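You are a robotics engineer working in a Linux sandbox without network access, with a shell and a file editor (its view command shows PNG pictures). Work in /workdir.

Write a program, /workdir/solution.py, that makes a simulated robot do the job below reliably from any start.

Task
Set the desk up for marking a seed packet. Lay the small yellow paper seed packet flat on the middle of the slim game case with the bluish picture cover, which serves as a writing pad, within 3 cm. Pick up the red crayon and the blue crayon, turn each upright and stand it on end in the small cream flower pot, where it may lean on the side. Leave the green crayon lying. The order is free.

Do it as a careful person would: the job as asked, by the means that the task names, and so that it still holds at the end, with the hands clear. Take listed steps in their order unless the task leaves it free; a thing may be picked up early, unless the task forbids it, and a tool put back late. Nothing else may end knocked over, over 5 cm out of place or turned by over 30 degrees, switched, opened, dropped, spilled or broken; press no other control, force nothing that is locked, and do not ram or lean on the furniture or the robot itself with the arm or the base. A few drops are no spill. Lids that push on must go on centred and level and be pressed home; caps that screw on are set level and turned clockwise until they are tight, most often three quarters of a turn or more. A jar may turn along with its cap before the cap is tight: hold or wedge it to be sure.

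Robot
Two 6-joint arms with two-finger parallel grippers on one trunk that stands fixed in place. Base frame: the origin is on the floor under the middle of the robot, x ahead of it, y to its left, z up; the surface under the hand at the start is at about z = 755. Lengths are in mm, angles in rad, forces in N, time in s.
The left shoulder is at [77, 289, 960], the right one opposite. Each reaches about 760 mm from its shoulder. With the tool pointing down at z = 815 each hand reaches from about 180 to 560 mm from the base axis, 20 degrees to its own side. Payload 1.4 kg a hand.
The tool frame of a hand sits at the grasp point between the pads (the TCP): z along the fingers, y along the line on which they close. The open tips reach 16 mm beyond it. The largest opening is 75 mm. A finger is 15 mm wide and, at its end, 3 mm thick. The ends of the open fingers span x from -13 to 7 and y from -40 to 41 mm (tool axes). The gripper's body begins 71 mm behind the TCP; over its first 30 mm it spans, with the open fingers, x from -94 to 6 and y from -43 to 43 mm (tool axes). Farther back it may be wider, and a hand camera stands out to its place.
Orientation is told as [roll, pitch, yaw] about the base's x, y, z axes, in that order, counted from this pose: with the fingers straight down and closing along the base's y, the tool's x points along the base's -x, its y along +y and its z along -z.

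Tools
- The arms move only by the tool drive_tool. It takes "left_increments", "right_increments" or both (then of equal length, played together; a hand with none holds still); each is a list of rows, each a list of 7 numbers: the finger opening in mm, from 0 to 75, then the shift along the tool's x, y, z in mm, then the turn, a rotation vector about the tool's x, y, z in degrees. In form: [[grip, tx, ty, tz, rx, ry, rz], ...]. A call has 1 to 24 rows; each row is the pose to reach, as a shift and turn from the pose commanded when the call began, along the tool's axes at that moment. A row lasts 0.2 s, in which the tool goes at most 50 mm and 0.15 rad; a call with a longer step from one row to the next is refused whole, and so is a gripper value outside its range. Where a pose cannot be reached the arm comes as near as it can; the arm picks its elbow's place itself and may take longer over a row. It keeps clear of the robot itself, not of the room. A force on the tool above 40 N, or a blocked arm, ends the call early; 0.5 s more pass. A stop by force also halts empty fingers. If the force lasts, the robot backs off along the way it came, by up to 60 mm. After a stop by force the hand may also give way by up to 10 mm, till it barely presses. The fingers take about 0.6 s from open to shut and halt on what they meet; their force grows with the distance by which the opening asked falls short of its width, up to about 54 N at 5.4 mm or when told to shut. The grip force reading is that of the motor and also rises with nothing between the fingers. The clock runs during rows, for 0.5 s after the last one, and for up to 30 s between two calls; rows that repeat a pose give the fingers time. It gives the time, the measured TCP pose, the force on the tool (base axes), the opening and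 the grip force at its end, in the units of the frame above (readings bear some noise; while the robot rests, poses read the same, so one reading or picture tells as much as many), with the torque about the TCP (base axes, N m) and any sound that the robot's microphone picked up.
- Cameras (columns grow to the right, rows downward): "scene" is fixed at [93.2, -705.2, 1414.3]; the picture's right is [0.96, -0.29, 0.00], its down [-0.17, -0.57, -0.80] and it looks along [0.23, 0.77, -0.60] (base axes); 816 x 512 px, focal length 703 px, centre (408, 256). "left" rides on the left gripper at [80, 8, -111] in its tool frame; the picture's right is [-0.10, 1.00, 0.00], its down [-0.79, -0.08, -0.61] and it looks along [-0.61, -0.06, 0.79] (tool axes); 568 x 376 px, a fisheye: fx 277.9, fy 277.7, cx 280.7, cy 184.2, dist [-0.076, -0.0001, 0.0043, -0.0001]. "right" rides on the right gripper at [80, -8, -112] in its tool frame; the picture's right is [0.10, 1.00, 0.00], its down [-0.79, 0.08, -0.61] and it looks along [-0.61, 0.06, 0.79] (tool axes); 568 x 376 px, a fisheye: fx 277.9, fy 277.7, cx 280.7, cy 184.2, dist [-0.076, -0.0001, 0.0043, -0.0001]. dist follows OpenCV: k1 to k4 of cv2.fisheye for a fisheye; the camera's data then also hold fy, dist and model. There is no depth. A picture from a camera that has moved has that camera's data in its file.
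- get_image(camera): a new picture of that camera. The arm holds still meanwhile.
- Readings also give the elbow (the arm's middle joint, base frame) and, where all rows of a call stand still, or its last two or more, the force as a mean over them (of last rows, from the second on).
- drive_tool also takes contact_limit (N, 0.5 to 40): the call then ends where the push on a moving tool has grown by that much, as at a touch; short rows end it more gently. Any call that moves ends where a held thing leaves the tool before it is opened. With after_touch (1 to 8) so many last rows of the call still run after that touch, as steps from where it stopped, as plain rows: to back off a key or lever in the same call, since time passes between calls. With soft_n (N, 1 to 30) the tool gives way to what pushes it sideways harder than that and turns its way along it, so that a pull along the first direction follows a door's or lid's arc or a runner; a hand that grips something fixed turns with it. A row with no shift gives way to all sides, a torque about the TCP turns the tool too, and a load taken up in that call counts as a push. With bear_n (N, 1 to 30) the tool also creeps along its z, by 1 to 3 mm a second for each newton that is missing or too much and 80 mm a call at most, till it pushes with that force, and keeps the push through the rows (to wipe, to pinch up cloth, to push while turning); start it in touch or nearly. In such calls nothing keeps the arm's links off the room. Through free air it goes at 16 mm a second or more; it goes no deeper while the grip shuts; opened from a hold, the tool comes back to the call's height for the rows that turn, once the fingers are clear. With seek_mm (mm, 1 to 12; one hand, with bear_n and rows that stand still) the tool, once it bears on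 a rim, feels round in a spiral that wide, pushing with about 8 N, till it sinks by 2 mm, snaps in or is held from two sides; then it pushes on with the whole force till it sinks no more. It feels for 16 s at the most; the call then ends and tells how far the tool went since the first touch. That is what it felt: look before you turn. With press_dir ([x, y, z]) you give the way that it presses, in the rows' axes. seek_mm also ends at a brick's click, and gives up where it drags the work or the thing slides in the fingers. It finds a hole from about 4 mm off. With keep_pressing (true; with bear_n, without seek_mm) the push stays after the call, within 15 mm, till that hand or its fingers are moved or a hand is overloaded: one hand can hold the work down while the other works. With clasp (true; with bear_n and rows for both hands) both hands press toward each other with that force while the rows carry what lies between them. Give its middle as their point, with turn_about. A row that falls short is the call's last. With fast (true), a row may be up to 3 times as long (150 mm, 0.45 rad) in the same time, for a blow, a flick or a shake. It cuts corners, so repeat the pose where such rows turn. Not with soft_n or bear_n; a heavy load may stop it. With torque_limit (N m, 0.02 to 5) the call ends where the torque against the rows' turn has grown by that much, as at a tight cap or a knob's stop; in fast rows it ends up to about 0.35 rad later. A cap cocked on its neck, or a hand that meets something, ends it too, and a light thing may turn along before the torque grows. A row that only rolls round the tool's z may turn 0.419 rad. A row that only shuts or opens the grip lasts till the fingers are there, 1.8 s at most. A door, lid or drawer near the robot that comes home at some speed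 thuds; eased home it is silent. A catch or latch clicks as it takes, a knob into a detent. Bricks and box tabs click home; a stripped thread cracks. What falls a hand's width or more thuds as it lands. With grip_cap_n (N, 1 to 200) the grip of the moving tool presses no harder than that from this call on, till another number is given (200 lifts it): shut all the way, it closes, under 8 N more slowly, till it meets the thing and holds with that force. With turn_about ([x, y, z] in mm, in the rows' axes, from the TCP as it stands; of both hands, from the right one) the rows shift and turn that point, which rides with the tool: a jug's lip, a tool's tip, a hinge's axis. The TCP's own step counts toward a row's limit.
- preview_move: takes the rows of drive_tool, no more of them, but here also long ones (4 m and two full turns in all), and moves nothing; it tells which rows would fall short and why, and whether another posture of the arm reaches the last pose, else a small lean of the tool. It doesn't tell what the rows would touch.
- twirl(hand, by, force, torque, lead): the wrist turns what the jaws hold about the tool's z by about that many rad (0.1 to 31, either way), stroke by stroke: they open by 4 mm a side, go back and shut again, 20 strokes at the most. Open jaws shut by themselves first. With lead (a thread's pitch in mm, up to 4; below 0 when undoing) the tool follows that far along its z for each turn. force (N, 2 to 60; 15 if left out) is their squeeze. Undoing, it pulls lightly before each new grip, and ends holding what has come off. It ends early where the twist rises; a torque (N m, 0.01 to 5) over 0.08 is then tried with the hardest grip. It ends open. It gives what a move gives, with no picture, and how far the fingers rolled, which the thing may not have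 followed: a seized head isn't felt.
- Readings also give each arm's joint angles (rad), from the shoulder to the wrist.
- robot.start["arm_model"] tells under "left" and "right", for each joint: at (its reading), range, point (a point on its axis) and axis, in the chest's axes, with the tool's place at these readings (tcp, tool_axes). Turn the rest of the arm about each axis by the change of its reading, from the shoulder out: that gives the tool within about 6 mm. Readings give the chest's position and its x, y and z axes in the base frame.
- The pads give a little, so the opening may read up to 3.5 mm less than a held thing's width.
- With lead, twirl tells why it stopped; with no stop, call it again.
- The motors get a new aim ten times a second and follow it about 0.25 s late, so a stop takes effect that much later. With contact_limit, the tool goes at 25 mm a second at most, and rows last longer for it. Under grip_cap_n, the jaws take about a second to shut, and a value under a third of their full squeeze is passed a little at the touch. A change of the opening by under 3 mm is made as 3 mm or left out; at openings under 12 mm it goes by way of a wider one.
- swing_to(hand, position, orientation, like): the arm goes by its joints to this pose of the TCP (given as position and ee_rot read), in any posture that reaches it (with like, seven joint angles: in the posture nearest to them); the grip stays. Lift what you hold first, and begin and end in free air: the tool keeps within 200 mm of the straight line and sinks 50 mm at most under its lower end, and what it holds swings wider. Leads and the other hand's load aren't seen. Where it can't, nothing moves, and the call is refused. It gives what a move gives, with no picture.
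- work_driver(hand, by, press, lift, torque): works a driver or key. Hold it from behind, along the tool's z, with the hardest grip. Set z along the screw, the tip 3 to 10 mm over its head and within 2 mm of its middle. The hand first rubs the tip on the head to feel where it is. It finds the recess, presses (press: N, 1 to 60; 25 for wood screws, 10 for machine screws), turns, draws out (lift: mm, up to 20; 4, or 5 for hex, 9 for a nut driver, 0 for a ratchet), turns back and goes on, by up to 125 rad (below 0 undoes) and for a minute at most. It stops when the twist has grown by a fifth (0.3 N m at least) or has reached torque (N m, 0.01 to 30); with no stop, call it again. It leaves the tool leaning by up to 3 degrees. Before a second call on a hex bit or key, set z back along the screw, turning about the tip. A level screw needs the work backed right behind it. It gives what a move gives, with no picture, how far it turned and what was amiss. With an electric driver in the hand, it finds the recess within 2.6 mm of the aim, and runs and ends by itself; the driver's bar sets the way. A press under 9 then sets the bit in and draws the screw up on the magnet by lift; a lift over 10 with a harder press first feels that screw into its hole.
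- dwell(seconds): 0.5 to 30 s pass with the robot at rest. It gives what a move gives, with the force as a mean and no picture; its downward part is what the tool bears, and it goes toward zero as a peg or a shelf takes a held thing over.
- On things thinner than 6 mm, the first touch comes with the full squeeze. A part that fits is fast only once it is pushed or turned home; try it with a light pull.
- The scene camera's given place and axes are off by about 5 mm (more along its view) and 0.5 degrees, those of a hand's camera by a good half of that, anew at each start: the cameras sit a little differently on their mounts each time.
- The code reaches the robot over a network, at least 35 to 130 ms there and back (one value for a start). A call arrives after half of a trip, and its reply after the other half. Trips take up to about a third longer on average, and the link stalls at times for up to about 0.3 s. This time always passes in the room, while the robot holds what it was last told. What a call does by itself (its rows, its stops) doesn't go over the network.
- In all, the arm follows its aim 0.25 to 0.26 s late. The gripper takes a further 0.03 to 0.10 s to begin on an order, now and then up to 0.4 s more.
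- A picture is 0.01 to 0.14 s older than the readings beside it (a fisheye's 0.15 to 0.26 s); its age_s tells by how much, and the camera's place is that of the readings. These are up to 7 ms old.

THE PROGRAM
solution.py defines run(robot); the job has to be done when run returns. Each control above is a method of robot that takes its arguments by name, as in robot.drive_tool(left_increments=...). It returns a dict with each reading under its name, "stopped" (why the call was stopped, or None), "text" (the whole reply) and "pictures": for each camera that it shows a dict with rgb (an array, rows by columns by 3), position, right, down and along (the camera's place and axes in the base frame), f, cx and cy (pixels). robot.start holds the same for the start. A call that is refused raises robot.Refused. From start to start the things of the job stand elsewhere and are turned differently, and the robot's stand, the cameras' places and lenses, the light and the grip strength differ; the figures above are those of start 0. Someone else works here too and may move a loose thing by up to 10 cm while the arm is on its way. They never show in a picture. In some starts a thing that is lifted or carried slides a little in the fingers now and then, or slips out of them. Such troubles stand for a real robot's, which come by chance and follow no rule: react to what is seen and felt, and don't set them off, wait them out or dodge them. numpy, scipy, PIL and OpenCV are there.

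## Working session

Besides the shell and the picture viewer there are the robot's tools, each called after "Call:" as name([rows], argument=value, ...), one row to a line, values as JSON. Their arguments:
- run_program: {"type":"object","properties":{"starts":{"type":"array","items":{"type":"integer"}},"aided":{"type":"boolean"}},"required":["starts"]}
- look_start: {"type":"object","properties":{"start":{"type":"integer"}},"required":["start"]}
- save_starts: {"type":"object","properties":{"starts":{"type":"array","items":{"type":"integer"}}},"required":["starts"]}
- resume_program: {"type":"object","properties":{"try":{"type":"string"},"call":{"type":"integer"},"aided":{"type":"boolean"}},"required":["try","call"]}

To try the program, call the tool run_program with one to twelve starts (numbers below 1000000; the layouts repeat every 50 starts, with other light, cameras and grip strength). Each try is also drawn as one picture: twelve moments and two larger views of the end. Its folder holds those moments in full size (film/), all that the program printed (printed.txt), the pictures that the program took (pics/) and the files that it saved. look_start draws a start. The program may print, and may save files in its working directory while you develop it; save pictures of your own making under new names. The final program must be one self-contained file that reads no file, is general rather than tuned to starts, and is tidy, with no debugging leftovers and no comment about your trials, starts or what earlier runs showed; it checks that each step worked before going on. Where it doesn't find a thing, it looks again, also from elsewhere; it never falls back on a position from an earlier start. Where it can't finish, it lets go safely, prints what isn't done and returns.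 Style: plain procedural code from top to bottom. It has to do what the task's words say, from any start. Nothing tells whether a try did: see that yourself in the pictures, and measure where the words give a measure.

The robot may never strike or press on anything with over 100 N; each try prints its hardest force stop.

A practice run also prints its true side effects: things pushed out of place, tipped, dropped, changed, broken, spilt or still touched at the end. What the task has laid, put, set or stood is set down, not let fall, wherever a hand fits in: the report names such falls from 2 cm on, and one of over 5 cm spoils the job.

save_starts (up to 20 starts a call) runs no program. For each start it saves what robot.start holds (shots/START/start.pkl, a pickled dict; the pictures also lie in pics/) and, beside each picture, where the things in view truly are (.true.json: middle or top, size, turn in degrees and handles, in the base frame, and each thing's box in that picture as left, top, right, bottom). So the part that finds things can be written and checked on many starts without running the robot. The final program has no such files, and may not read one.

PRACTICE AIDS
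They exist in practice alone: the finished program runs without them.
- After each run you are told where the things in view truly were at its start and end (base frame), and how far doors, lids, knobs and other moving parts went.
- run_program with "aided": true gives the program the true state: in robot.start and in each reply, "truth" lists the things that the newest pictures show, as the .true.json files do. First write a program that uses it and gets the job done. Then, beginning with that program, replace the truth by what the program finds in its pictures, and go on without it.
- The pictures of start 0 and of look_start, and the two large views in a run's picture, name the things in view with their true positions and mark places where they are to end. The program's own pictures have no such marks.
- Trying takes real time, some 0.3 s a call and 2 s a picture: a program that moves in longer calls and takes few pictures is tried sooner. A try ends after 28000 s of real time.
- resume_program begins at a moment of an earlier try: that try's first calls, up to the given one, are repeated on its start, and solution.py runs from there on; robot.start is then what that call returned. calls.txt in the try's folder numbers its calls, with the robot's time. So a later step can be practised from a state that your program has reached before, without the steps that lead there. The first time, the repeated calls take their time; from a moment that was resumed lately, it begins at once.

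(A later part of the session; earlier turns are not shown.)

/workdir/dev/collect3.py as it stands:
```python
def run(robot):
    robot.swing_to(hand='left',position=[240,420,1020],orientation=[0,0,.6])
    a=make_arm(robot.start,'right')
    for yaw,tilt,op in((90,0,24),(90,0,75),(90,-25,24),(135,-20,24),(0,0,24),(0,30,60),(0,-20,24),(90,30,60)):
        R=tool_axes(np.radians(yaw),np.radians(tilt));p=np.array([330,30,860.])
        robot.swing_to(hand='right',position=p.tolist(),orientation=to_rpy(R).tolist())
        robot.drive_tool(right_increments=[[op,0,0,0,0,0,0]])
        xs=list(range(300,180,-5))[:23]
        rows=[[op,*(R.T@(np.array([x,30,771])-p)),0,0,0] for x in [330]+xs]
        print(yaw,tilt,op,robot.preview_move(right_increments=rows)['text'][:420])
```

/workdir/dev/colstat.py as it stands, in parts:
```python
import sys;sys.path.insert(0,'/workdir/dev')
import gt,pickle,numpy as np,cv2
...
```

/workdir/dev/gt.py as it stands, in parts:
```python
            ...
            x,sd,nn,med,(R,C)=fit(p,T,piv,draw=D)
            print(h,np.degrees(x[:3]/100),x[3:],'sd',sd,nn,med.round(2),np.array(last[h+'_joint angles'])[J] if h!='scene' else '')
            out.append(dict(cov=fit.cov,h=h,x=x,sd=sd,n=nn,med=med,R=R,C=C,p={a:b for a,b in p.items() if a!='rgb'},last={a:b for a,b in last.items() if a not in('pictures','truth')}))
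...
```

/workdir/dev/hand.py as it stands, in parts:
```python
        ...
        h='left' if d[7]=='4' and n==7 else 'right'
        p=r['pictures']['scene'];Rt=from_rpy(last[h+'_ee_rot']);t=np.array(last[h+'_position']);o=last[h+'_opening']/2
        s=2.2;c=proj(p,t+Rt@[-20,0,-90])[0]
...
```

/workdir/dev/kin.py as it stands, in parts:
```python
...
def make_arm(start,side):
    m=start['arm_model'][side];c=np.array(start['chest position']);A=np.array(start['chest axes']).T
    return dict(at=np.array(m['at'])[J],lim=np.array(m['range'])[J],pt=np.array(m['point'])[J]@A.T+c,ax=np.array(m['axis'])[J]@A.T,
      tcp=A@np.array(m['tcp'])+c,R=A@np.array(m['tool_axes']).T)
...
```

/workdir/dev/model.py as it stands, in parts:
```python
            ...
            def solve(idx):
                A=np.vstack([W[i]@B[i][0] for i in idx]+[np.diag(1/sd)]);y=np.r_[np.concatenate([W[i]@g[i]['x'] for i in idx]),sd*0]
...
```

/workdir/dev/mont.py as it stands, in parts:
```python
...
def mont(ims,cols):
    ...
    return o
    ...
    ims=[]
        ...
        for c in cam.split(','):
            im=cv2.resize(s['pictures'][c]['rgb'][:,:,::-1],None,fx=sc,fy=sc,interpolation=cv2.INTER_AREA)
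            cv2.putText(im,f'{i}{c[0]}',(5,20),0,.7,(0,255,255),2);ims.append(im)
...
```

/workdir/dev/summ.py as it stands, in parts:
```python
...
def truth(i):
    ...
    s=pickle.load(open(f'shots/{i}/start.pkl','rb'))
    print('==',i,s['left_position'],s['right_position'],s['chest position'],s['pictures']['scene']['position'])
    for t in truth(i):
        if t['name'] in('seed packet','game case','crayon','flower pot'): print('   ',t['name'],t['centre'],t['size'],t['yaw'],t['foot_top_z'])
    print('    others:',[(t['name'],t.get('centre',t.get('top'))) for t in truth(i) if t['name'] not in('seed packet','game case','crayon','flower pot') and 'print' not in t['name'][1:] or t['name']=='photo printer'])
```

View /tmp/a.png

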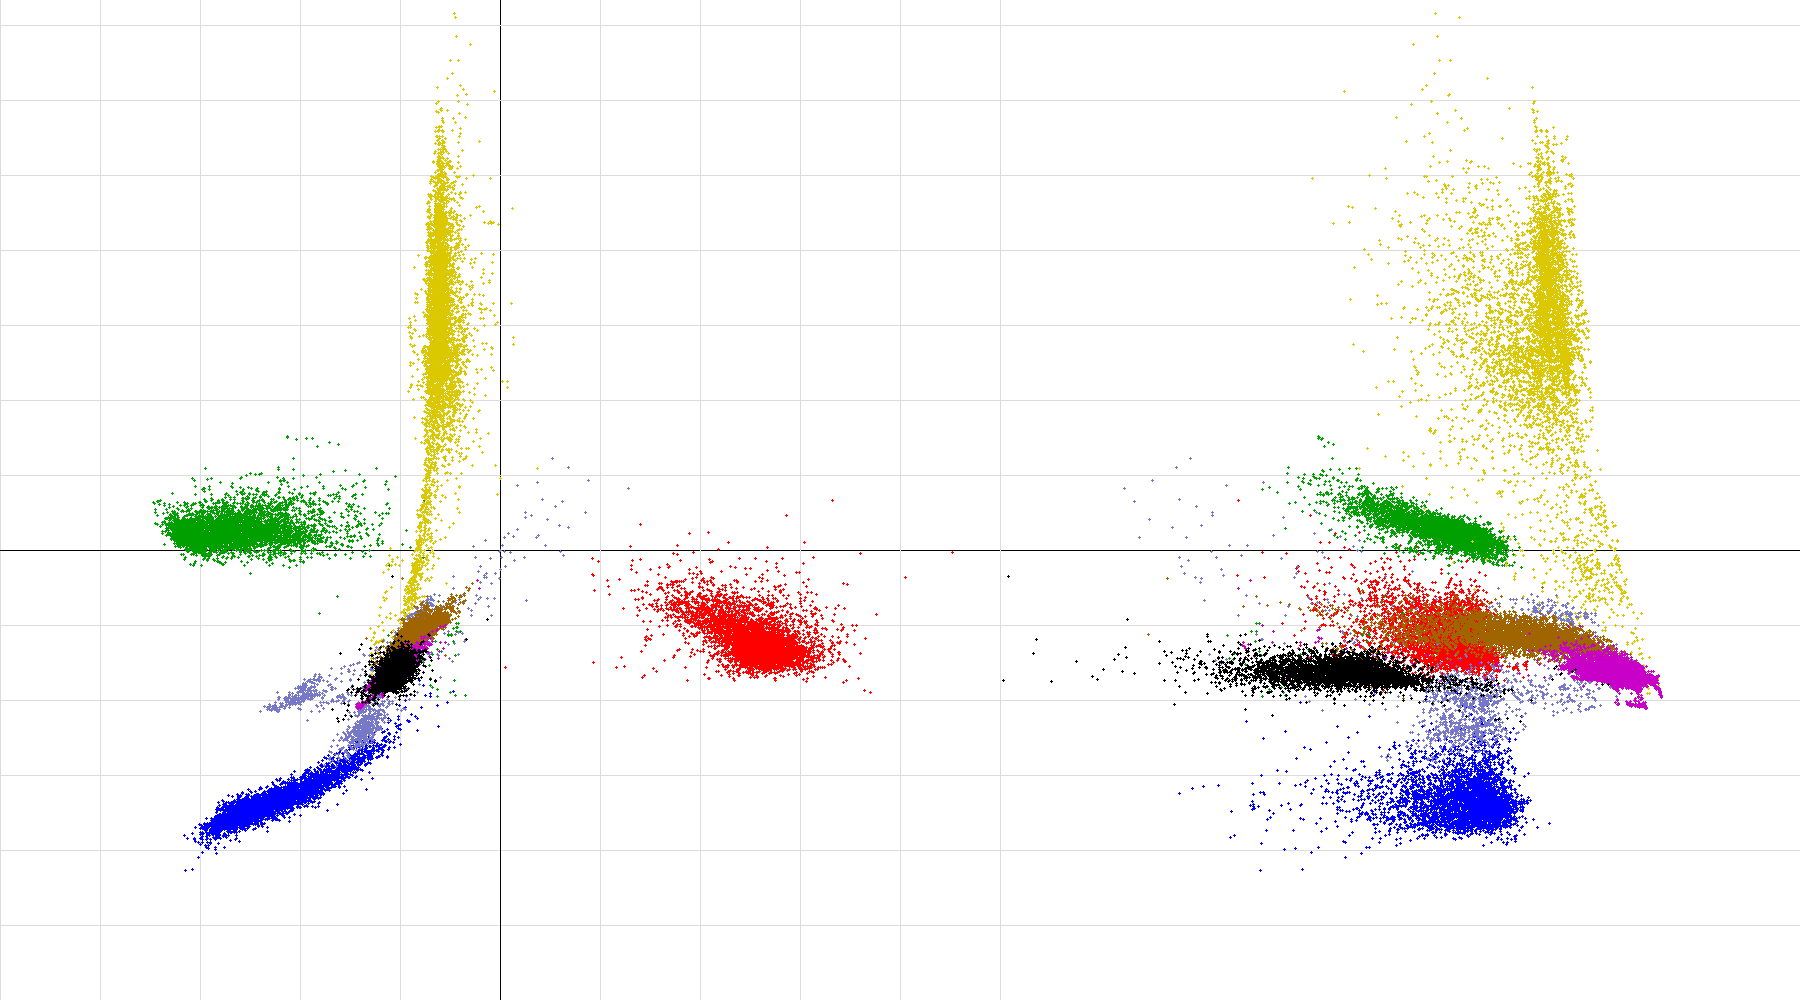

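```bash
mkdir -p /workdir/src; cd /workdir; cat > src/a_base.py <<'E'
"""Stands the red and the blue crayon in the flower pot and lays the seed packet on the game case.

The arms' readings are off by centimetres and degrees, so every picture updates one estimate that
holds both the errors of the arms and cameras and the places of the things. Poses are 4 x 4 matrices
in the base frame; most functions also take stacks of them.
"""
import cv2
import numpy as np
from scipy import ndimage
from scipy.spatial.transform import Rotation

X, Y, Z = np.eye(3)
DOWN = np.diag([-1.0, 1.0, -1.0])
SIDES = {"left": 1, "right": -1}
JOINTS = [0, 1, 3, 4, 5, 6]
DESK = 755.0
POT_FLOOR = 4.0

# Length, width and height. A thing's frame is at its middle; a crayon's x points to its tip.
SIZES = {"red": (75, 9, 9), "blue": (75, 9, 9), "green": (75, 9, 9),
         "packet": (70, 45, 5), "case": (190, 135, 14), "pot": (83, 83, 64)}
CRAYONS = ("red", "blue", "green")

# The parts of the estimate and how far each may be off at first. An arm has joint offsets that last,
# joint offsets that fade as it moves, a shift of its base, and a turn and shift of its camera.
ARM_DOUBT = [0.02, 0.02, 0.03, 0.05, 0.05, 0.05] + [0.004, 0.005, 0.007, 0.012, 0.012, 0.012] + [7] * 3 \
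    + [0.006] * 3 + [2] * 3
THING_DOUBT = [100, 100, 1]
DOUBTS = {"left": ARM_DOUBT, "right": ARM_DOUBT, "scene": [0.008] * 3 + [4, 4, 8],
          **{name: THING_DOUBT for name in SIZES}}
DOUBT = np.concatenate(list(DOUBTS.values()))
PART = dict(zip(DOUBTS, np.split(np.arange(len(DOUBT)), np.cumsum([len(d) for d in DOUBTS.values()]))))

# The map of what stands on the desk: its corner, cell size, cell counts and the heights told apart.
MAP_CORNER, MAP_CELL, MAP_SHAPE = np.array([120.0, -560.0]), 4.0, (190, 280)
MAP_LEVELS = (0, 5, 9, 14, 24, 36, 50, 64, 90)


# ---------------------------------------------------------------- geometry

def unit(vectors):
    return vectors / (np.linalg.norm(vectors, axis=-1, keepdims=True) + 1e-12)


def grid(*values):
    """All combinations of the values, one a row."""
    return np.stack(np.meshgrid(*values, indexing="ij"), -1).reshape(-1, len(values)).astype(float)


def turn(axis, angle):
    cross = np.cross(np.eye(3), unit(np.asarray(axis, float)))
    angle = np.asarray(angle)[..., None, None]
    return np.eye(3) + np.sin(angle) * cross + (1 - np.cos(angle)) * cross @ cross


def pose(rotation=np.eye(3), place=(0, 0, 0)):
    result = np.zeros(np.broadcast_shapes(np.shape(rotation)[:-2], np.shape(place)[:-1]) + (4, 4))
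    result[..., :3, :3], result[..., :3, 3], result[..., 3, 3] = rotation, place, 1
    return result


def twist(values):
    """The pose given by a rotation vector and a shift."""
    return pose(Rotation.from_rotvec(values[..., :3]).as_matrix(), values[..., 3:])


def shifted(poses, shift):
    return pose(poses[..., :3, :3], poses[..., :3, 3] + shift)


def apply(poses, points):
    return points @ np.swapaxes(poses[..., :3, :3], -1, -2) + poses[..., None, :3, 3]


def step_between(first, second):
    """The shift and the rotation vector from one pose to another, in the axes of the first."""
    step = np.linalg.inv(first) @ second
    return step[..., :3, 3], Rotation.from_matrix(step[..., :3, :3]).as_rotvec()


def tool_axes(heading, tilt, lean=0.0):
    """The hand's camera looks along the heading; a positive tilt points the fingers that way too."""
    return turn(Z, heading) @ turn(X, lean) @ turn(Y, -tilt) @ DOWN


def corners(name):
    """Points whose convex hull is the thing."""
    if name in CRAYONS:
        return np.vstack([turn(X, np.arange(12) * np.pi / 6) @ [x, radius, 0]
                          for x, radius in ((-37.5, 4.5), (26.5, 4.5), (37.5, 1.3))])
    if name == "pot":
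        return np.vstack([turn(Z, np.arange(32) * np.pi / 16) @ [radius, 0, z]
                          for z, radius in ((-32, 29.5), (32, 41.5))])
    return grid([-0.5, 0.5], [-0.5, 0.5], [-0.5, 0.5]) * SIZES[name]


def finger_points(opening, sign):
    """Points on one finger, in the tool's axes."""
    sections = ((16, -5, 3), (0, -18, 6), (-20, -35, 12), (-40, -54, 18), (-56, -94, 24), (-71, -94, 26))
    return np.array([[x, sign * (opening / 2 + out), z] for z, back, thickness in sections
                     for x in np.linspace(back, 7, 4) for out in (0, thickness)])


def hand_points(opening):
    """Points on the fingers, the gripper's body, the wrist, the camera and its strut."""
    return np.vstack([finger_points(opening, 1), finger_points(opening, -1),
                      grid([-94, -44, 6], [-43, 0, 43], [-71, -101]), grid([-75, -13], [-31, 31], [-130, -160, -190]),
                      grid([76, 108], [-20, 20], [-107, -141]), grid([20, 50], [-12, 12], [-118])])


# ---------------------------------------------------------------- the arms

def arm_model(start, side):
    model = start["arm_model"][side]
    chest = pose(np.transpose(start["chest axes"]), start["chest position"])
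    return {"at": np.array(model["at"])[JOINTS], "range": np.array(model["range"])[JOINTS],
            "points": apply(chest, np.array(model["point"])[JOINTS]),
            "axes": np.array(model["axis"])[JOINTS] @ chest[:3, :3].T,
            "tool": chest @ pose(np.transpose(model["tool_axes"]), model["tcp"])}


def link_poses(arm, joints):
    """How each link has moved from where the arm's model has it."""
    links = [np.eye(4)]
    for index, (point, axis) in enumerate(zip(arm["points"], arm["axes"])):
        rotation = turn(axis, joints[..., index] - arm["at"][index])
        links.append(links[-1] @ pose(rotation, point - rotation @ point))
    return links[1:]


def forward(arm, joints):
    return link_poses(arm, joints)[-1] @ arm["tool"]


def inverse(arm, tools):
    """The joint angles for these tool poses, and how far the elbow is from being stretched."""
    links = link_poses(arm, np.array([0, 0, np.pi / 2, np.pi / 2, np.pi / 2, 0]))
    base, shoulder, elbow, wrist, knuckle, _ = [apply(l, p[None])[0] for l, p in zip(links, arm["points"])]
    axes = [link[:3, :3] @ axis for link, axis in zip(links, arm["axes"])]
    upper, fore = np.linalg.norm(elbow - shoulder), np.linalg.norm(wrist - elbow)
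    drop = wrist[2] - knuckle[2]
    hub = apply(tools @ np.linalg.inv(links[-1] @ arm["tool"]), (wrist - drop * Z)[None])[..., 0, :] - base
    azimuth = np.arctan2(hub[..., 1], hub[..., 0])
    local = turn(Z, -azimuth) @ tools[..., :3, :3]
    pitch, swing = np.arctan2(local[..., 0, 2], -local[..., 2, 2]), np.arcsin(local[..., 1, 2].clip(-1, 1))
    out = np.hypot(hub[..., 0], hub[..., 1]) - (shoulder - base)[0] - drop * np.sin(pitch)
    up = hub[..., 2] - (shoulder - base)[2] + drop * np.cos(pitch)
    bend = np.arccos(((out ** 2 + up ** 2 - upper ** 2 - fore ** 2) / (2 * upper * fore)).clip(-1, 1))
    second = np.arctan2(out, up) - np.arctan2(fore * np.sin(bend), upper + fore * np.cos(bend))
    third = bend + np.arctan2((wrist - elbow)[2], (wrist - elbow)[0])
    roll = turn(X, -swing) @ turn(Y, pitch) @ local @ DOWN
    return np.stack([azimuth * axes[0][2], second, third, np.pi - pitch - second - third,
                     np.pi / 2 + swing * axes[4][0],
                     np.arctan2(roll[..., 1, 0], roll[..., 0, 0]) * axes[5][2]], -1), bend


def true_tool(world, side, joints=None, state=None):
    """Where the tool truly is when the joints read so."""
    joints = world["joints"][side] if joints is None else joints
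    errors = (world["state"] if state is None else state)[..., PART[side]]
    return shifted(forward(world["arms"][side], joints + errors[..., :6] + errors[..., 6:12]), errors[..., 12:15])


def reach(world, side, tools):
    """The joint readings that truly bring the tool there, and the room left to their limits in rad."""
    arm, errors = world["arms"][side], world["state"][PART[side]]
    joints, bend = inverse(arm, shifted(tools, -errors[12:15]))
    joints = joints - errors[:6] - errors[6:12]
    low, high = arm["range"].T
    room = np.minimum(np.minimum(joints - low, high - joints).min(-1), (bend - 0.3) / 2)
    return joints.clip(low + 0.02, high - 0.02), room


# ---------------------------------------------------------------- the estimate

def given_camera(picture):
    return pose(np.transpose([picture["right"], picture["down"], picture["along"]]), picture["position"])


def note_readings(world, reply):
    for side in SIDES:
        world["joints"][side] = np.array(reply[side + "_joint angles"])[JOINTS]
        world["opening"][side] = reply[side + "_opening"]


def new_world(start):
    """All that is known about the robot and the desk."""
    world = {"arms": {side: arm_model(start, side) for side in SIDES}, "joints": {}, "opening": {},
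             "grip": {side: start[side + "_opening"] for side in SIDES},
             "state": np.zeros(len(DOUBT)), "spread": np.diag(DOUBT ** 2),
             "found": set(), "tip_votes": dict.fromkeys(CRAYONS, 0.0), "held": None, "potted": {},
             "heights": np.full(MAP_SHAPE, float(MAP_LEVELS[-1]))}
    note_readings(world, start)
    world["last_look"] = dict(world["joints"])
    world["mounts"] = {camera: given_camera(picture) for camera, picture in start["pictures"].items()}
    for side in SIDES:
        tool = pose(Rotation.from_euler("xyz", start[side + "_ee_rot"]).as_matrix() @ DOWN, start[side + "_position"])
        world["mounts"][side] = np.linalg.inv(tool) @ world["mounts"][side]
    return world


def camera_pose(world, camera, state=None):
    state = world["state"] if state is None else state
    mount = world["mounts"][camera] @ twist(state[..., PART[camera][-6:]])
    return mount if camera == "scene" else true_tool(world, camera, state=state) @ mount


def floor_under(world, name, place):
    """The height of what a thing lies on at this place: the case or the desk."""
    if name in ("case", "pot") or "case" not in world["found"]:
        return DESK
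    x, y, yaw = world["state"][PART["case"]]
    inside = np.abs(turn(Z, -yaw)[:2, :2] @ (place[:2] - [x, y])) < np.divide(SIZES["case"][:2], 2)
    return DESK + SIZES["case"][2] * inside.all()


def lying(name, places, floor=DESK):
    """The poses of a thing that lies at these (x, y, yaw)."""
    return pose(turn(Z, places[..., 2]), places * [1, 1, 0] + (floor + SIZES[name][2] / 2) * Z)


def thing_pose(world, name):
    place = world["state"][PART[name]]
    return lying(name, place, floor_under(world, name, place))


def forget(state, spread, name, place):
    """Starts a thing's part of the estimate anew at about this (x, y, yaw)."""
    part = PART[name]
    state[part], spread[part], spread[:, part] = place, 0, 0
    spread[part, part] = DOUBT[part] ** 2


def fade_errors(world, side):
    """The farther an arm has moved since its last picture, the less of its passing errors remains."""
    part = PART[side][6:12]
    kept = np.exp(-0.1 - np.linalg.norm(world["joints"][side] - world["last_look"][side]))
    world["last_look"][side] = world["joints"][side]
    world["state"][part] *= kept
    world["spread"][part] *= kept
    world["spread"][:, part] *= kept
    world["spread"][part, part] += (1 - kept ** 2) * DOUBT[part] ** 2


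def edge_misfits(world, camera, sightings, states):
    """For each state, how far the sighted things' outlines lie from the edges seen, in units of noise."""
    to_camera = np.linalg.inv(camera_pose(world, camera, states))
    misfits = []
    for name, seen in sightings.items():
        things = lying(name, states[:, PART[name]], floor_under(world, name, seen["place"]))
        off = (unit(apply(to_camera @ things, seen["points"])) * seen["normals"]).sum(-1)
        misfits.append(off - 0.7 * off.mean(-1, keepdims=True))
    return np.hstack(misfits)


def fuse(world, camera, sightings, moved):
    """An iterated Kalman update in which the moved things start anew: its cost, state and spread."""
    sightings = {name: seen for name, seen in sightings.items() if seen["sure"] or name not in moved}
    before, spread = world["state"].copy(), world["spread"].copy()
    if not sightings:
        return 0.0, before, spread, []
    for name in moved & set(sightings):
        forget(before, spread, name, sightings[name]["place"])
    prior, state, steps = np.linalg.inv(spread), before, DOUBT * 1e-4
    for _ in range(5):
        misfits = edge_misfits(world, camera, sightings, state + np.vstack([0 * steps, np.diag(steps)]))
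        slopes = (misfits[1:] - misfits[0]) / steps[:, None]
        spread = np.linalg.inv(prior + slopes @ slopes.T)
        cost = misfits[0] @ misfits[0] + (state - before) @ prior @ (state - before)
        state = state - spread @ (prior @ (state - before) + slopes @ misfits[0])
    return cost - sum(seen["noise"] for seen in sightings.values()), state, spread, list(sightings)


def update_estimate(world, camera, sightings):
    """Takes the sightings in, allowing that things were moved. Returns the names that were used."""
    new = set(sightings) - world["found"]
    known = sorted(set(sightings) - new)
    cost, state, spread, used = fuse(world, camera, sightings, new)
    if cost > 25:
        for moved in [{name} for name in known] + [set(known) - {name} for name in known] + [set(known)]:
            other = fuse(world, camera, sightings, new | moved)
            if other[0] + 25 * len(moved) < cost:
                cost, (state, spread, used) = other[0] + 25 * len(moved), other[1:]
    for name in set(used) & set(CRAYONS):
        change = np.abs(state - world["state"])[PART[name]]
        votes = world["tip_votes"][name] * bool(name not in new and (change < [15, 15, 0.3]).all())
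        votes += sightings[name]["tip_vote"]
        state[PART[name][2]] += np.pi * (votes < 0)
        world["tip_votes"][name] = min(abs(votes), 20)
    world["state"], world["spread"] = state, (spread + spread.T) / 2
    world["found"] |= set(used)
    return used

E
cat > src/b_see.py <<'E'

# ---------------------------------------------------------------- seeing

def bent(picture, angle):
    """The distance from the picture's centre, in focal lengths, of a ray at this angle to the axis."""
    if "dist" not in picture:
        return np.tan(np.minimum(angle, 1.5))
    return angle * np.polyval([*picture["dist"][::-1], 1], angle ** 2)


def to_pixels(picture, points):
    """Projects points given in the camera's axes."""
    angle = np.arctan2(np.hypot(points[..., 0], points[..., 1]), points[..., 2]).clip(0, 1.5)
    flat = unit(points[..., :2]) * bent(picture, angle)[..., None]
    return flat * [picture["f"], picture.get("fy", picture["f"])] + [picture["cx"], picture["cy"]]


def to_rays(picture, pixels):
    flat = (pixels - [picture["cx"], picture["cy"]]) / [picture["f"], picture.get("fy", picture["f"])]
    angles = np.linspace(0, 1.5, 600)
    angle = np.interp(np.linalg.norm(flat, axis=-1), bent(picture, angles), angles)[..., None]
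    return np.concatenate([unit(flat) * np.sin(angle), np.cos(angle)], -1)


def on_plane(view, pixels, height):
    """Where the pixels' rays meet the level plane at this height."""
    rays, eye = to_rays(view["picture"], pixels) @ view["pose"][:3, :3].T, view["pose"][:3, 3]
    return eye + rays * ((height - eye[2]) / np.minimum(rays[:, 2:], -1e-3))


def sample(image, pixels, order=0):
    return ndimage.map_coordinates(image, [pixels[..., 1], pixels[..., 0]], order=order)


def grown(mask, pixels):
    disc = cv2.getStructuringElement(cv2.MORPH_ELLIPSE, (2 * pixels + 1, 2 * pixels + 1))
    return cv2.dilate(mask.astype(np.uint8), disc) > 0


def opened(mask, pixels):
    return grown(~grown(~mask, pixels), pixels)


def hidden_by_hand(world, camera, picture):
    """The pixels that show the camera's own gripper or lie outside the lens's circle."""
    mask = (cv2.blur(picture["rgb"].max(-1), (3, 3)) < 14).astype(np.uint8)
    if camera != "scene":
        opening = world["opening"][camera]
        body = grid([-94, 6], [-60, -30, 0, 30, 60], [-60, -101])
        for part in (finger_points(opening, 1), finger_points(opening, -1), body):
            pixels = to_pixels(picture, apply(np.linalg.inv(world["mounts"][camera]), part))
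            cv2.fillConvexPoly(mask, cv2.convexHull(pixels.astype(np.int32)), 1)
    return grown(mask, 3)


def make_view(world, camera, picture):
    """Sorts the pixels by their colour relative to the desk's wood, which cancels light and colour cast."""
    rgb = cv2.GaussianBlur(picture["rgb"].astype(np.float32), (0, 0), 0.8) + 4
    view = {"picture": picture, "pose": camera_pose(world, camera), "hidden": hidden_by_hand(world, camera, picture)}
    redness, yellowness = np.log(rgb[..., 0] / rgb[..., 1]), np.log(rgb[..., 1] / rgb[..., 2])
    light = np.log(rgb.sum(-1))
    brown = (np.abs(redness - 0.3) < 0.17) & (np.abs(yellowness - 0.45) < 0.22) & (rgb[..., 0] > 80)
    spots = grid(np.arange(0, brown.shape[1], 4), np.arange(0, brown.shape[0], 4))
    spots = spots[sample(brown, spots) & (np.abs(on_plane(view, spots, DESK)[:, :2] - [470, 0]) < [260, 450]).all(1)]
    if len(spots) < 100:
        return None
    tones = [np.median(sample(channel, spots)) for channel in (redness, yellowness, light)]
    a, b, light = redness - tones[0], yellowness - tones[1], light - tones[2]
    view["tint"] = (rgb[..., 0] * np.exp(-tones[0]) - rgb[..., 1], rgb[..., 2] * np.exp(tones[1]) - rgb[..., 1])
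    wood = np.hypot(a, 0.8 * b) < 0.14
    masks = {"wood": wood,
             "red": (a > 0.25) & (b < 0.15),
             "blue": (b < -0.6) & (a + 0.8 * b < -0.9),
             "green": (a < -0.3) & (b > -0.18),
             "packet": opened(~wood & (b - 1.5 * a > 0.22) & (a > -0.3) & (a < 0.03) & (light > -0.15), 1),
             "case": opened((a + 0.5 * b < -0.58) & (b < -0.35) & (light > -0.6) & (light < 0.3), 2),
             "pot": opened(~wood & (np.abs(b - 1.25 * a) < 0.1) & (a + b > -0.62) & (a < 0) & (light > -0.7), 1),
             "white": (a + b < -0.55) & (light > 0.35)}
    view["masks"] = {name: mask & ~view["hidden"] for name, mask in masks.items()}
    return view


def edge_points(view, mask, ground):
    """The mask's border against the ground, refined to the colour step: rays and outward normals."""
    contours = cv2.findContours(mask.astype(np.uint8), cv2.RETR_EXTERNAL, cv2.CHAIN_APPROX_NONE)[0]
    pixels = np.vstack([c[:, 0] for c in contours]).astype(float)
    along = np.vstack([np.roll(c[:, 0], -3, 0) - np.roll(c[:, 0], 3, 0) for c in contours])
    outward = unit(along[:, ::-1] * [-1.0, 1.0])
    steps = np.arange(-3.5, 3.6, 0.5)
    across = pixels[:, None] + outward[:, None] * steps[:, None]
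    tint = np.stack([sample(channel, across, 1) for channel in view["tint"]], -1)
    contrast = unit(tint[:, 3:7].mean(1) - tint[:, -1])
    fall = (-np.diff(tint, axis=1) * contrast[:, None]).sum(-1).clip(0) ** 2 + 1e-9
    pixels += outward * (fall @ (steps[:-1] + 0.25) / fall.sum(1))[:, None]
    good = sample(ground, pixels + 3.5 * outward) & ~sample(view["hidden"], pixels - outward)
    rays = to_rays(view["picture"], pixels[good])
    return rays, unit(to_rays(view["picture"], pixels[good] + outward[good]) - rays)


def match_outline(points, rays, outward):
    """Pairs each edge ray with the like-facing side of the points' outline, all in the camera's axes.

    Returns the points and normals on the outline, the rays' angles off it, and its length as an angle.
    """
    middle = unit(points.mean(0))
    right = unit(np.cross(Y, middle))
    flat = points @ np.transpose([right, np.cross(middle, right)]) / np.maximum(points @ middle, 1)[:, None]
    first = points[cv2.convexHull((1000 * flat).astype(np.float32), returnPoints=False).ravel()]
    second = np.roll(first, -1, 0)
    normals = unit(np.cross(second, first))
    beyond = rays @ normals.T
    facing = np.where(outward @ normals.T > 0.7, beyond, -1)
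    side, off = facing.argmax(1), facing.max(1)
    off = np.where(beyond.max(1) > np.abs(off), beyond.max(1), off)
    share = (np.cross(rays, first[side]) * normals[side]).sum(1) \
        / ((np.cross(rays, first[side] - second[side]) * normals[side]).sum(1) + 1e-9)
    nearest = first[side] + share.clip(0, 1)[:, None] * (second - first)[side]
    return nearest, normals[side], off, np.linalg.norm(unit(first) - unit(second), axis=1).sum()


def fit_outline(view, name, edges, guess, slack):
    """Turns and shifts the guessed pose, within the slack, until the thing's outline lies on the edges."""
    rays, outward = edges
    focal, shape = view["picture"]["f"], corners(name)
    start = np.linalg.inv(view["pose"]) @ guess
    change = np.zeros(6)
    for scale in (16, 10, 6, 4, 2.5, 1.5, 1.2, 1.2):
        thing = start @ twist(change)
        points, normals, off, length = match_outline(apply(thing, shape), rays, outward)
        own_points = apply(np.linalg.inv(thing), points)
        own_normals = normals @ thing[:3, :3] * focal / np.linalg.norm(points, axis=1, keepdims=True)
        slopes = np.hstack([np.cross(own_points, own_normals), own_normals])
        weights = 0.3 / (1 + (off * focal / scale) ** 2) ** 2 / scale
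        change += np.linalg.solve(slopes.T * weights @ slopes + np.diag(slack ** -2.0),
                                  slopes.T @ (weights * off * focal) - change / slack ** 2)
    good = np.abs(off * focal) < 1.8
    count = max(good.sum(), 1)
    weight = focal / 0.7 * np.sqrt(min(1, 16 / count))
    result = view["pose"] @ thing
    return {"pose": result, "place": np.array([*result[:2, 3], np.arctan2(result[1, 0], result[0, 0])]),
            "cover": good.sum() / (length * focal * 0.9), "share": good.mean(),
            "strain": np.linalg.norm(change / slack), "error": np.minimum((off * focal) ** 2, 4).sum(),
            "points": own_points[good], "noise": ((off[good] * weight) ** 2).sum(),
            "normals": unit(normals - rays * (normals * rays).sum(1, keepdims=True))[good] * weight}


def blobs(mask, smallest):
    count, labels, stats, _ = cv2.connectedComponentsWithStats(mask.astype(np.uint8))
    largest = sorted(range(1, count), key=lambda index: -stats[index, cv2.CC_STAT_AREA])[:8]
    return [labels == index for index in largest if stats[index, cv2.CC_STAT_AREA] >= smallest]


def blob_pixels(blob):
    return np.argwhere(blob)[:, ::-1].astype(float)


def blob_edges(view, name, blob):
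    masks = view["masks"]
    if name == "case":
        filled = cv2.convexHull(blob_pixels(blob).astype(np.int32))
        near = grown(cv2.fillConvexPoly(np.zeros(blob.shape, np.uint8), filled, 1), int(0.4 * np.sqrt(blob.sum())))
        blob = opened(near & ~masks["wood"] & ~masks["packet"], 1) | blob
    flat_ground = masks["wood"] | masks["case"] | masks["white"]
    return edge_points(view, blob, masks["wood"] if name in ("case", "pot") else flat_ground)


def sight(world, view, name):
    """The best fit of a lying thing to a patch of its colour, or None."""
    length, width, height = SIZES[name]
    known = world["state"][PART[name]]
    slack = np.array([0.05, 0.05, 0.4, 30, 30, 14])
    mask = view["masks"][name]
    fits = []
    for blob in blobs(mask if name in CRAYONS else ~grown(~grown(mask, 3), 3), 12 if name in CRAYONS else 80):
        spots = on_plane(view, blob_pixels(blob), DESK + height / 2)[:, :2]
        middle, extent, angle = cv2.minAreaRect(spots.astype(np.float32))
        if not (120 < middle[0] < 850 and abs(middle[1]) < 560 and 0.3 * length < max(extent) < 1.6 * length + 2 * height):
            continue
        edges = blob_edges(view, name, blob)
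        if len(edges[0]) < 20:
            continue
        yaw = np.radians(angle) + np.pi / 2 * (extent[1] > extent[0])
        guesses = [[*middle, yaw]] + [[*middle, yaw + np.pi / 2]] * (name == "case")
        if name in world["found"] and np.linalg.norm(middle - known[:2]) < length:
            guesses.append(known)
        for guess in np.array(guesses):
            guess[2] += np.pi * np.round((known[2] - guess[2]) / np.pi)
            guessed = lying(name, guess, floor_under(world, name, guess))
            fit = fit_outline(view, name, edges, guessed, slack)
            if name in CRAYONS:
                reverse = fit_outline(view, name, edges, guessed @ pose(turn(Z, np.pi)), slack)
                fit["tip_vote"] = reverse["error"] - fit["error"]
            fits.append(fit)
    fits = [fit for fit in fits if fit["cover"] > 0.3 and fit["strain"] < 4.5 and (fit["share"] > 0.6 or name == "case")]
    if not fits:
        return None
    best = max(fits, key=lambda fit: fit["cover"] - 0.02 * fit["strain"])
    best["sure"] = best["cover"] > (0.6 if name in ("case", "pot") else 0.75)
    return best


def map_places():
    return grid(*[np.arange(count) for count in MAP_SHAPE]) * MAP_CELL + MAP_CORNER


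def footprint(world, name, margin):
    """The map's cells under a thing."""
    x, y, yaw = world["state"][PART[name]]
    local = np.abs((map_places() - [x, y]) @ turn(Z, yaw)[:2, :2])
    if name == "pot":
        local = np.linalg.norm(local, axis=1, keepdims=True)
    return (local < np.divide(SIZES[name][:2], 2) + margin).all(1).reshape(MAP_SHAPE)


def carve(world, view):
    """Lowers the map wherever the camera sees bare wood through a point."""
    bare = ~grown(~view["masks"]["wood"], 2)
    places, heights = map_places(), world["heights"].reshape(-1)
    to_camera = np.linalg.inv(camera_pose(world, view["camera"]))
    for level in MAP_LEVELS[:-1]:
        cells = np.flatnonzero(heights > level)
        points = np.c_[places[cells], np.full(len(cells), DESK + level)]
        heights[cells[sample(bare, to_pixels(view["picture"], apply(to_camera, points)))]] = level


def study(world, camera, picture):
    """Takes in one picture. Returns its view, with the names of the things that it showed."""
    if camera != "scene":
        fade_errors(world, camera)
    view = make_view(world, camera, picture)
    if view is None:
        return None
    sightings = {name: sight(world, view, name) for name in SIZES if name != world["held"]}
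    view["sightings"] = sightings
    view["seen"] = update_estimate(world, camera, {name: seen for name, seen in sightings.items() if seen})
    view["camera"], view["pose"] = camera, camera_pose(world, camera)
    if len(view["seen"]) > 1:
        carve(world, view)
    for name in view["seen"]:
        world["heights"][footprint(world, name, 14)] = 0
    return view

E
cat > dev/load.py <<'E'
import types,glob,sys
sys.path.insert(0,'/workdir/dev')
S=types.ModuleType('S')
exec(compile(''.join(open(f).read() for f in sorted(glob.glob('/workdir/src/*.py'))),'/tmp/all.py','exec'),S.__dict__)
open('/tmp/all.py','w').write(''.join(open(f).read() for f in sorted(glob.glob('/workdir/src/*.py'))))
import numpy as np,cv2,pickle
np.set_printoptions(precision=1,suppress=True,linewidth=220)
TN={'packet':'seed packet','case':'game case','pot':'flower pot','red':'crayon','blue':'crayon','green':'crayon'}
def err(world,name,T):
    x=world['state'][S.PART[name]];c=[t for t in T if t['name']==TN[name]]
    if not c: return np.full(3,np.nan)
    t=min(c,key=lambda t:np.hypot(*(x[:2]-t['centre'][:2])));per=360 if TN[name]=='crayon' else 180
    return np.r_[x[:2]-t['centre'][:2],0 if name=='pot' else (np.degrees(x[2])-t['yaw']+per/2)%per-per/2]
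def draw(world,view,picture,label=''):
    o=picture['rgb'][:,:,::-1].copy()
    if view:
        o[view['hidden']]//=2
        for n,s in view['sightings'].items():
            if not s: continue
            for u in S.to_pixels(picture,S.apply(np.linalg.inv(view['pose'])@S.thing_pose(world,n),s['points'])): cv2.circle(o,tuple(int(v) for v in u.round()),0,(0,255,0) if n in view['seen'] else (0,0,255))
        label+=' '+' '.join(f"{n[:3]}{s['cover']:.2f}{'' if n in view['seen'] else 'X'}" for n,s in view['sightings'].items() if s)
    cv2.putText(o,label,(3,o.shape[0]-8),0,.45,(0,255,255),1)
    return o
E
cat > dev/t_shots.py <<'E'
from load import *
from summ import truth
from mont import mont
import time
D=[]
for i in eval(sys.argv[1]):
    s=pickle.load(open(f'shots/{i}/start.pkl','rb'));T=truth(i);w=S.new_world(s);t0=time.time();line=''
    for c in('scene','left','right'):
        v=S.study(w,c,s['pictures'][c]);D.append(cv2.resize(draw(w,v,s['pictures'][c],f'{i}'),(568,376),interpolation=cv2.INTER_AREA))
        line+=f" | {c[0]}: "+' '.join(f"{n[:3]}{x['cover']:.2f}{'' if n in v['seen'] else 'X'}" for n,x in v['sightings'].items() if x)
    print(i,line,f'{time.time()-t0:.1f}s');print('     ',*[f"{n[:3]}{err(w,n,T)}" if n in w['found'] else f'NO-{n}' for n in S.SIZES])
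cv2.imwrite('/tmp/a.png',mont(D[:12],3))
E
python3 dev/t_shots.py "range(35)"
```

```text
0  | s: red1.08 blu0.99 gre1.01 pac0.87 cas0.70 pot0.91 | l: red0.95 blu1.00 gre1.07 pac0.82 pot0.85 | r: red1.05 blu0.94 gre0.48 pac0.66 pot0.87 0.8s
      red[ 5.  -5.6  0.9] blu[ 7.  -0.8 -0.2] gre[-0.9 -4.3  0.6] pac[ 7.9 -5.4  0.1] cas[14.5  0.4  0.3] pot[ 6.4 -1.6  0. ]
1  | s: red1.04 blu1.08 gre1.08 pac0.94 cas0.66 pot0.95 | l: red1.00 blu0.78 gre1.07 pac1.06 | r: red1.11 blu0.91 gre0.99 pac1.05 cas0.49 pot0.53X 0.8s
      red[-11.5  12.8   0.8] blu[  -8.4   15.8 -178.3] gre[-15.9  15.1  -0. ] pac[-9.3  8.2  1.2] cas[-2.5 13.6  0.6] pot[-6.2 10.1  0. ]
2  | s: red0.90 blu1.05 gre1.10 pac0.99 cas1.09 pot1.10 | l: red0.46 blu0.92 gre1.01 pac0.98 cas0.57X pot0.87 | r: red1.07 blu0.82 gre1.00 pac0.93 pot0.48 0.9s
      red[  2.5 -10.8  -0.1] blu[ 1.6 -2.   0.5] gre[-5.8 -0.9  0.6] pac[ 0.2  1.8 -0. ] cas[  8.8 -48.5   0.2] pot[-6.4  1.3  0. ]
3  | s: red1.03 blu1.05 gre1.11 pac0.97 cas1.03 pot1.04 | l: red1.10 blu0.83 gre1.07 pac0.82 pot0.54X | r: red0.80 blu1.05 gre1.06 pac0.98 pot0.55 0.6s
      red[-6.7 -4.8 -0.4] blu[ -0.6  -6.7 179.9] gre[-6.  -5.3 -0.3] pac[-1.9 -6.7 -0.3] cas[ -1.7 -16.9   0.1] pot[-3.1 -6.   0. ]
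4  | s: red1.11 blu0.92 gre1.13 pac1.00 cas0.95 pot0.86 | l: red1.06 blu1.07 gre1.01 pac0.88 pot0.67 | r: red1.08 blu0.99 gre0.98 pac0.42 cas0.51X 0.7s
      red[ 4.9  4.9 -0.7] blu[ 5.2 -0.8  0.4] gre[  5.   -1.  179.8] pac[ 4.8  0.7 -0.2] cas[ 5.4 -7.6 -0.3] pot[ 6.3 -2.3  0. ]
5  | s: red0.92 blu0.94 gre1.05 pac1.09 cas1.14 pot1.10 | l: red1.01 blu1.07 gre1.06 pac1.01 pot0.30 | r: red0.90 gre0.72 pac0.77 cas0.69 pot0.87 0.6s
      red[ 0.6 -9.7  0.1] blu[ 1.4  8.5 -0.5] gre[ 1.   1.7 -0.2] pac[-1.7 -7.1 -0.9] cas[ 1.4 -5.3  0.1] pot[ 3.  -5.5  0. ]
6  | s: red0.98 blu0.78 gre1.10 pac0.89 cas0.61 pot1.01 | l: red1.04 gre0.52 pac0.96 pot1.01 | r: red0.86 blu0.70 gre1.00 pac0.50 cas0.33X pot0.97 0.8s
      red[  5.   -2.4 179.7] blu[ 3.8 -3.  -0.2] gre[ 2.4 -1.7  0.3] pac[ 4.3 -2.6 -0.3] cas[ 4.4 -6.5  0.6] pot[ 4.6 -2.4  0. ]
7  | s: red0.97 blu0.35X gre0.50X pac0.98 cas0.54X pot0.76 | l: red1.02 blu0.78 gre1.07 pac0.99 pot0.84 | r: red1.09 blu0.75 gre0.96 pac0.91 cas0.39X pot0.98 0.4s
      red[ 2.5  3.1 -0.2] blu[   3.3   -1.4 -179.7] gre[-0.4 -1.3  0.5] pac[ 2.3 -0.5 -0.6] NO-case pot[ 1.7 -1.3  0. ]
8  | s: red0.98 blu1.08 gre1.10 pac0.99 cas1.12 pot1.02 | l: red0.99 blu0.70 gre0.84 pac0.98 cas0.92 | r: red1.01 blu1.04 gre0.85 pac1.09 pot0.74 0.7s
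      red[-13.7  -6.7  -0.2] blu[-16.3  -9.5  -0.3] gre[-15.7  -2.7  -0.1] pac[-14.6  -5.   -0.6] cas[ -5.7 -21.2  -1.3] pot[-12.1  -5.4   0. ]
9  | s: red1.02 blu1.00 gre1.02 pac0.96 cas0.94 pot1.04 | l: red0.95 blu0.73 gre1.01 pac1.04 cas0.69 pot0.74 | r: red1.07 blu0.95 gre0.95 pac0.89 cas1.02 pot0.39X 1.0s
      red[-1.3 14.6 -1.1] blu[0.3 8.4 0.6] gre[-0.8 10.6 -0.2] pac[-0.1  8.1 -0.2] cas[3.6 6.7 0.1] pot[3.6 9.  0. ]
10  | s: red1.11 blu1.02 gre1.09 pac0.95 cas0.52X pot0.98 | l: red1.08 blu0.95 gre1.06 pac0.80 cas0.33X pot0.97 | r: red1.03 blu1.05 gre1.00 pac0.95 cas0.64 0.7s
      red[11.8 -5.8 -1.2] blu[13.8 -4.5 -1.1] gre[ 6.8 -8.2 -0.8] pac[ 5.5 -3.  -0.5] cas[14.3 -7.8 -1.5] pot[  7.7 -10.6   0. ]
11  | s: red0.99 blu1.02 gre1.12 pac1.09 cas1.14 pot1.07 | l: red0.96 blu1.00 gre1.08 pac1.08 pot1.02 | r: red0.92 blu1.02 gre0.98 pac0.39X pot0.95 0.8s
      red[  9.  -10.9  -0. ] blu[14.8 -8.7 -0.2] gre[ 6.2 -9.7 -0.1] pac[10.  -9.6 -0.1] cas[ 10.  -15.7  -0.7] pot[ 6.8 -8.9  0. ]
12  | s: red1.03 pac0.90 cas0.84 pot0.62 | l: red1.03 blu0.97 gre1.07 pac0.92 pot0.47 | r: red1.06 blu0.89 gre1.00 pac0.88 pot0.48 0.4s
      red[ 2.8 -4.9 -0.2] blu[  5.1  -2.5 179.2] gre[-1.8 -2.3  0.3] pac[ 3.3 -2.1  0.2] cas[ 3.9 -1.3 -0.6] pot[ 1.8 -2.   0. ]
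13  | s: red0.75X blu0.82 gre1.07 pac1.07 cas0.46X pot1.02 | l: red0.90 blu0.96 gre1.06 pac0.84 cas0.32X pot0.54 | r: red0.82 gre0.53 pac1.02 pot0.90 0.5s
      red[-3.  -3.8 -0.7] blu[-9.4 -0.1 -0.1] gre[-3.1 -3.   0.1] pac[-6.4  0.7  0.2] NO-case pot[-7.7 -4.7  0. ]
14  | s: red0.99 blu0.84 gre1.07 pac0.96 cas0.91 pot1.07 | l: red0.94 blu1.01 gre1.04 pac0.97 cas0.31 pot1.02 | r: red1.10 blu0.99 gre0.99 pac0.86 cas0.72 pot0.95 1.0s
      red[ 2.3 -4.3 -0.7] blu[-1.  -9.  -0.5] gre[-3.5 -4.  -0.5] pac[-2.8 -7.1 -0.2] cas[ 7.  -9.9  0.2] pot[-2.5 -6.6  0. ]
15  | s: red1.07 blu1.01 gre0.98 pac1.14 cas1.17 pot0.98 | l: red1.03 blu0.87 gre1.07 pac0.89 pot0.54 | r: red0.97 blu0.71 gre0.37X pac1.00 cas0.43 pot0.88 0.6s
      red[-7.7  6.2  0.6] blu[ -5.    3.2 179.3] gre[-4.3 10.1  0.3] pac[-3.2  5.2  0.8] cas[-1.7 13.2  0. ] pot[-4.5  9.4  0. ]
16  | s: red0.93 blu0.53X gre0.64X pac1.04 cas1.03 pot1.03 | l: red0.80 blu0.42X gre0.97 pac1.02 cas0.68 pot0.49X | r: red0.92 blu1.01 gre1.02 pac0.90 cas0.81 pot0.35 0.8s
      red[ 8.1  4.  -0.1] blu[10.1  4.9 -0.2] gre[6.9 5.8 0.7] pac[10.3  4.9 -0.2] cas[22.   3.5 -0.2] pot[12.4  7.5  0. ]
17  | s: red1.00 blu1.13 gre1.12 pac1.00 cas1.11 pot1.06 | l: red0.97 blu1.09 gre1.05 pac1.02 pot1.01 | r: red0.82 blu0.85 gre0.96 pac0.30 cas0.32X pot0.94 0.8s
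      red[-0.9 -9.1 -0.4] blu[  1.5 -13.    0.4] gre[ 0.1 -9.1 -0.1] pac[  3.3 -14.9   0.1] cas[  3.7 -17.8   0.4] pot[  4.2 -10.5   0. ]
18  | s: red0.86 blu0.89 gre0.83 pac1.09 cas0.92 pot1.06 | l: red1.04 blu0.90 gre0.60 pac1.02 pot0.34X | r: red1.10 blu0.81 gre0.95 pac0.85 cas0.48X pot0.39 0.8s
      red[ 4.   8.6 -0.4] blu[  8.1   0.3 179.1] gre[ 1.8  4.3 -0.3] pac[ 2.7  6.4 -0.7] cas[ 1.3  0.9 -0.6] pot[2.2 3.3 0. ]
19  | s: red0.72X blu1.06 gre1.10 pac1.09 cas0.52X pot0.98 | l: red0.95 blu0.82 gre0.89 pac0.90 cas0.34X pot0.99 | r: red1.07 blu1.02 gre0.34X pac0.54 pot0.75 0.6s
      red[3.  1.1 0.3] blu[-0.1 -3.4  0.6] gre[ 3.7 -1.8 -0.3] pac[ 4.1 -2.1 -0.3] NO-case pot[ 3.7 -0.9  0. ]
20  | s: red0.98 blu0.98 gre1.07 pac0.73X cas1.14 pot1.06 | l: red1.09 blu0.78 gre1.03 pac1.03 cas0.67 pot0.36X | r: red0.57 blu0.83 gre0.99 pac0.99 cas0.44X 0.8s
      red[-14.8   0.2   0.9] blu[ -13.7    1.4 -179.4] gre[-17.8   5.2   0.7] pac[-13.8   5.5   0.2] cas[-12.3   3.6   0.3] pot[-12.4   3.6   0. ]
21  | s: red0.92 blu0.83 gre1.05 pac1.05 cas0.96 pot1.06 | l: red0.88 blu1.05 gre1.09 pac1.10 pot0.71 | r: red1.10 blu0.97 gre1.05 pac1.03 cas0.30X pot0.92 0.8s
      red[3.4 3.4 0. ] blu[2.1 0.6 0. ] gre[-0.6 -0.5 -0.2] pac[ 4.1 -0.3  0.1] cas[1.7 3.8 0.6] pot[ 1.7 -2.4  0. ]
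22  | s: red1.07 blu0.97 gre1.14 pac0.67X cas1.04 pot1.06 | l: red0.80 blu0.90 gre1.06 pac1.08 pot1.02 | r: red1.02 blu0.94 gre1.01 pac0.90 cas0.37 pot0.55 0.7s
      red[-5.2 -3.3 -2.3] blu[ 4.8  0.2 -2. ] gre[ 4.6  2.9 -1.8] pac[-1.1  3.8 -2.1] cas[  8.5 -10.3  -2.4] pot[ 5.4 -2.6  0. ]
23  | s: red1.05 blu0.97 gre0.73X pac1.09 cas0.55X pot0.98 | l: red1.05 blu0.85 gre1.09 pac0.89 pot0.56 | r: red1.08 blu1.02 gre0.87 pac1.07 cas0.41X 0.5s
      red[ 0.3 -7.5 -0.3] blu[  1.4 -15.2  -0.6] gre[  2.4 -13.   -0.2] pac[  2.2 -10.1  -0.6] NO-case pot[  0.2 -11.7   0. ]
24  | s: red1.16 blu1.11 gre1.13 pac1.01 cas0.88 pot1.05 | l: red1.00 blu0.89 gre1.05 pac0.92 pot1.02 | r: red1.01 blu0.52 gre1.02 pac0.98 cas0.35 pot0.85 0.9s
      red[  0.3 -10.6  -0.1] blu[ 0.7 -8.6  0.8] gre[-4.8 -5.5 -0.5] pac[-2.1 -7.1 -0.9] cas[  1.5 -11.6  -0.3] pot[ -4.5 -10.2   0. ]
25  | s: red0.92 blu0.87 gre1.14 pac0.91 cas0.99 pot1.09 | l: red1.05 blu0.98 gre0.65X pac0.85 | r: red0.94 blu0.88 gre0.97 pac1.03 cas0.32X pot0.54 0.8s
      red[ 8.  -9.8  0.3] blu[10.6 -4.1 -0.1] gre[ 7.2 -6.9  0. ] pac[ 9.4 -8.2 -0.2] cas[ 12.6 -15.4  -0. ] pot[ 7.5 -6.4  0. ]
26  | s: red1.11 blu0.90 gre1.06 pac0.84 cas1.03 pot1.08 | l: red1.06 blu0.93 gre1.03 pac0.96 cas0.38X pot0.99 | r: red0.99 blu0.93 gre0.99 pac0.65 cas0.68 pot0.59 1.0s
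      red[-14.1   2.3   1.1] blu[-15.7  -1.5   0.4] gre[-19.8  -1.5   0.8] pac[-11.8   0.2   1. ] cas[-3.9  1.5  0.3] pot[-17.   -0.1   0. ]
27  | s: red0.68X gre0.42X pac1.01 cas0.73 pot1.03 | l: red0.86 blu0.92 gre1.01 pac1.08 cas0.60X | r: red1.01 blu0.76 gre0.96 pac0.96 cas0.38X pot0.84 0.8s
      red[  -2.2    2.4 -179.2] blu[  -4.5   -6.8 -179.7] gre[-11.2  -3.3   0.5] pac[-7.4 -1.5  0.8] cas[-8.7  2.7  0.3] pot[-9.3 -2.5  0. ]
28  | s: red1.14 blu1.14 gre1.13 pac0.74X pot0.47X | l: red1.03 gre1.05 pac0.87 cas0.98 pot0.42X | r: red1.06 blu0.68 gre1.01 pac0.53 cas0.34 pot0.51X 0.6s
      red[-0.4  4.6  0.1] blu[-0.1  6.3  0.4] gre[-2.6  1.   0.2] pac[-0.8 -0.4 -0.1] cas[ 1.2 -2.6 -0.1] NO-pot
29  | s: red1.06 blu0.92 gre1.10 pac0.92 cas0.94 pot1.05 | l: red0.94 blu1.01 gre0.78 pac0.85 pot0.96 | r: red0.91 blu0.90 gre0.84 pac1.05 cas0.43X pot0.88 1.0s
      red[-7.1  3.4 -0.5] blu[-6.7 -0.  -0. ] gre[-8.7 -0.8 -0.6] pac[-6.6  0.8  0.1] cas[-9.5 -6.9 -1.2] pot[-5.4  0.7  0. ]
30  | s: blu0.76 gre0.83 pac1.02 cas1.05 pot1.10 | l: red0.92 blu1.00 gre1.04 pac0.85 cas0.42 pot0.61 | r: red0.93 blu1.00 gre1.00 pac1.04 pot0.42 0.9s
      red[-6.5 -7.4 -0.2] blu[-10.6   1.3  -0.4] gre[-13.7  -3.8  -0.2] pac[-8.3 -5.   0.8] cas[-8.3 -5.2  0.2] pot[-12.2  -4.1   0. ]
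31  | s: red1.02 blu1.10 gre1.13 pac0.60X cas0.88 pot0.55X | l: red0.92 blu1.10 gre1.01 pac0.83 pot0.71 | r: red0.95 blu0.85 gre1.05 pac0.95 pot0.90 0.5s
      red[ 3.4 -6.5 -0. ] blu[ 1.5  2.3 -0.4] gre[-0.8 -4.6  0. ] pac[ 0.1 -0.2  0.6] cas[-2.2 -1.1 -0.6] pot[-0.9 -1.9  0. ]
32  | s: red1.11 blu1.00 gre1.09 pac1.08 pot1.07 | l: red0.89 blu0.99 gre1.06 pac0.88 cas0.82 pot0.99 | r: red1.08 blu0.91 gre1.03 pac1.07 cas0.42 pot0.64 0.9s
      red[  8.6  -2.1 179.6] blu[ 4.5 -2.2 -0.4] gre[ 5.1 -3.1 -0.4] pac[ 7.4 -1.6 -0.3] cas[12.5 -8.5 -1.5] pot[ 6.5 -3.8  0. ]
33  | s: red1.13 blu0.73X gre1.09 pac1.04 cas0.44X | l: red0.42 blu0.99 gre0.80 pac0.83 pot1.00 | r: red0.93 blu0.46 gre1.05 pac1.03 pot0.96 0.6s
      red[12.2 -9.2 -0.2] blu[ 5.6 -7.  -0.8] gre[-0.5 -9.5  0.5] pac[ 3.1 -5.9 -1. ] NO-case pot[ 5.4 -6.8  0. ]
34  | s: red1.12 blu0.82 gre1.13 pac1.01 cas1.07 pot0.81 | l: blu0.89 gre1.00 pac0.58 pot0.74 | r: red0.98 blu1.03 gre1.00 pac1.07 pot0.38 0.6s
      red[ 1.5 -7.3 -0.5] blu[ -4.1 -10.4  -1.3] gre[ 2.7 -8.7 -0.1] pac[ 1.8 -7.3 -0.3] cas[  2.7 -17.6  -1. ] pot[ 0.6 -8.6  0. ]
```

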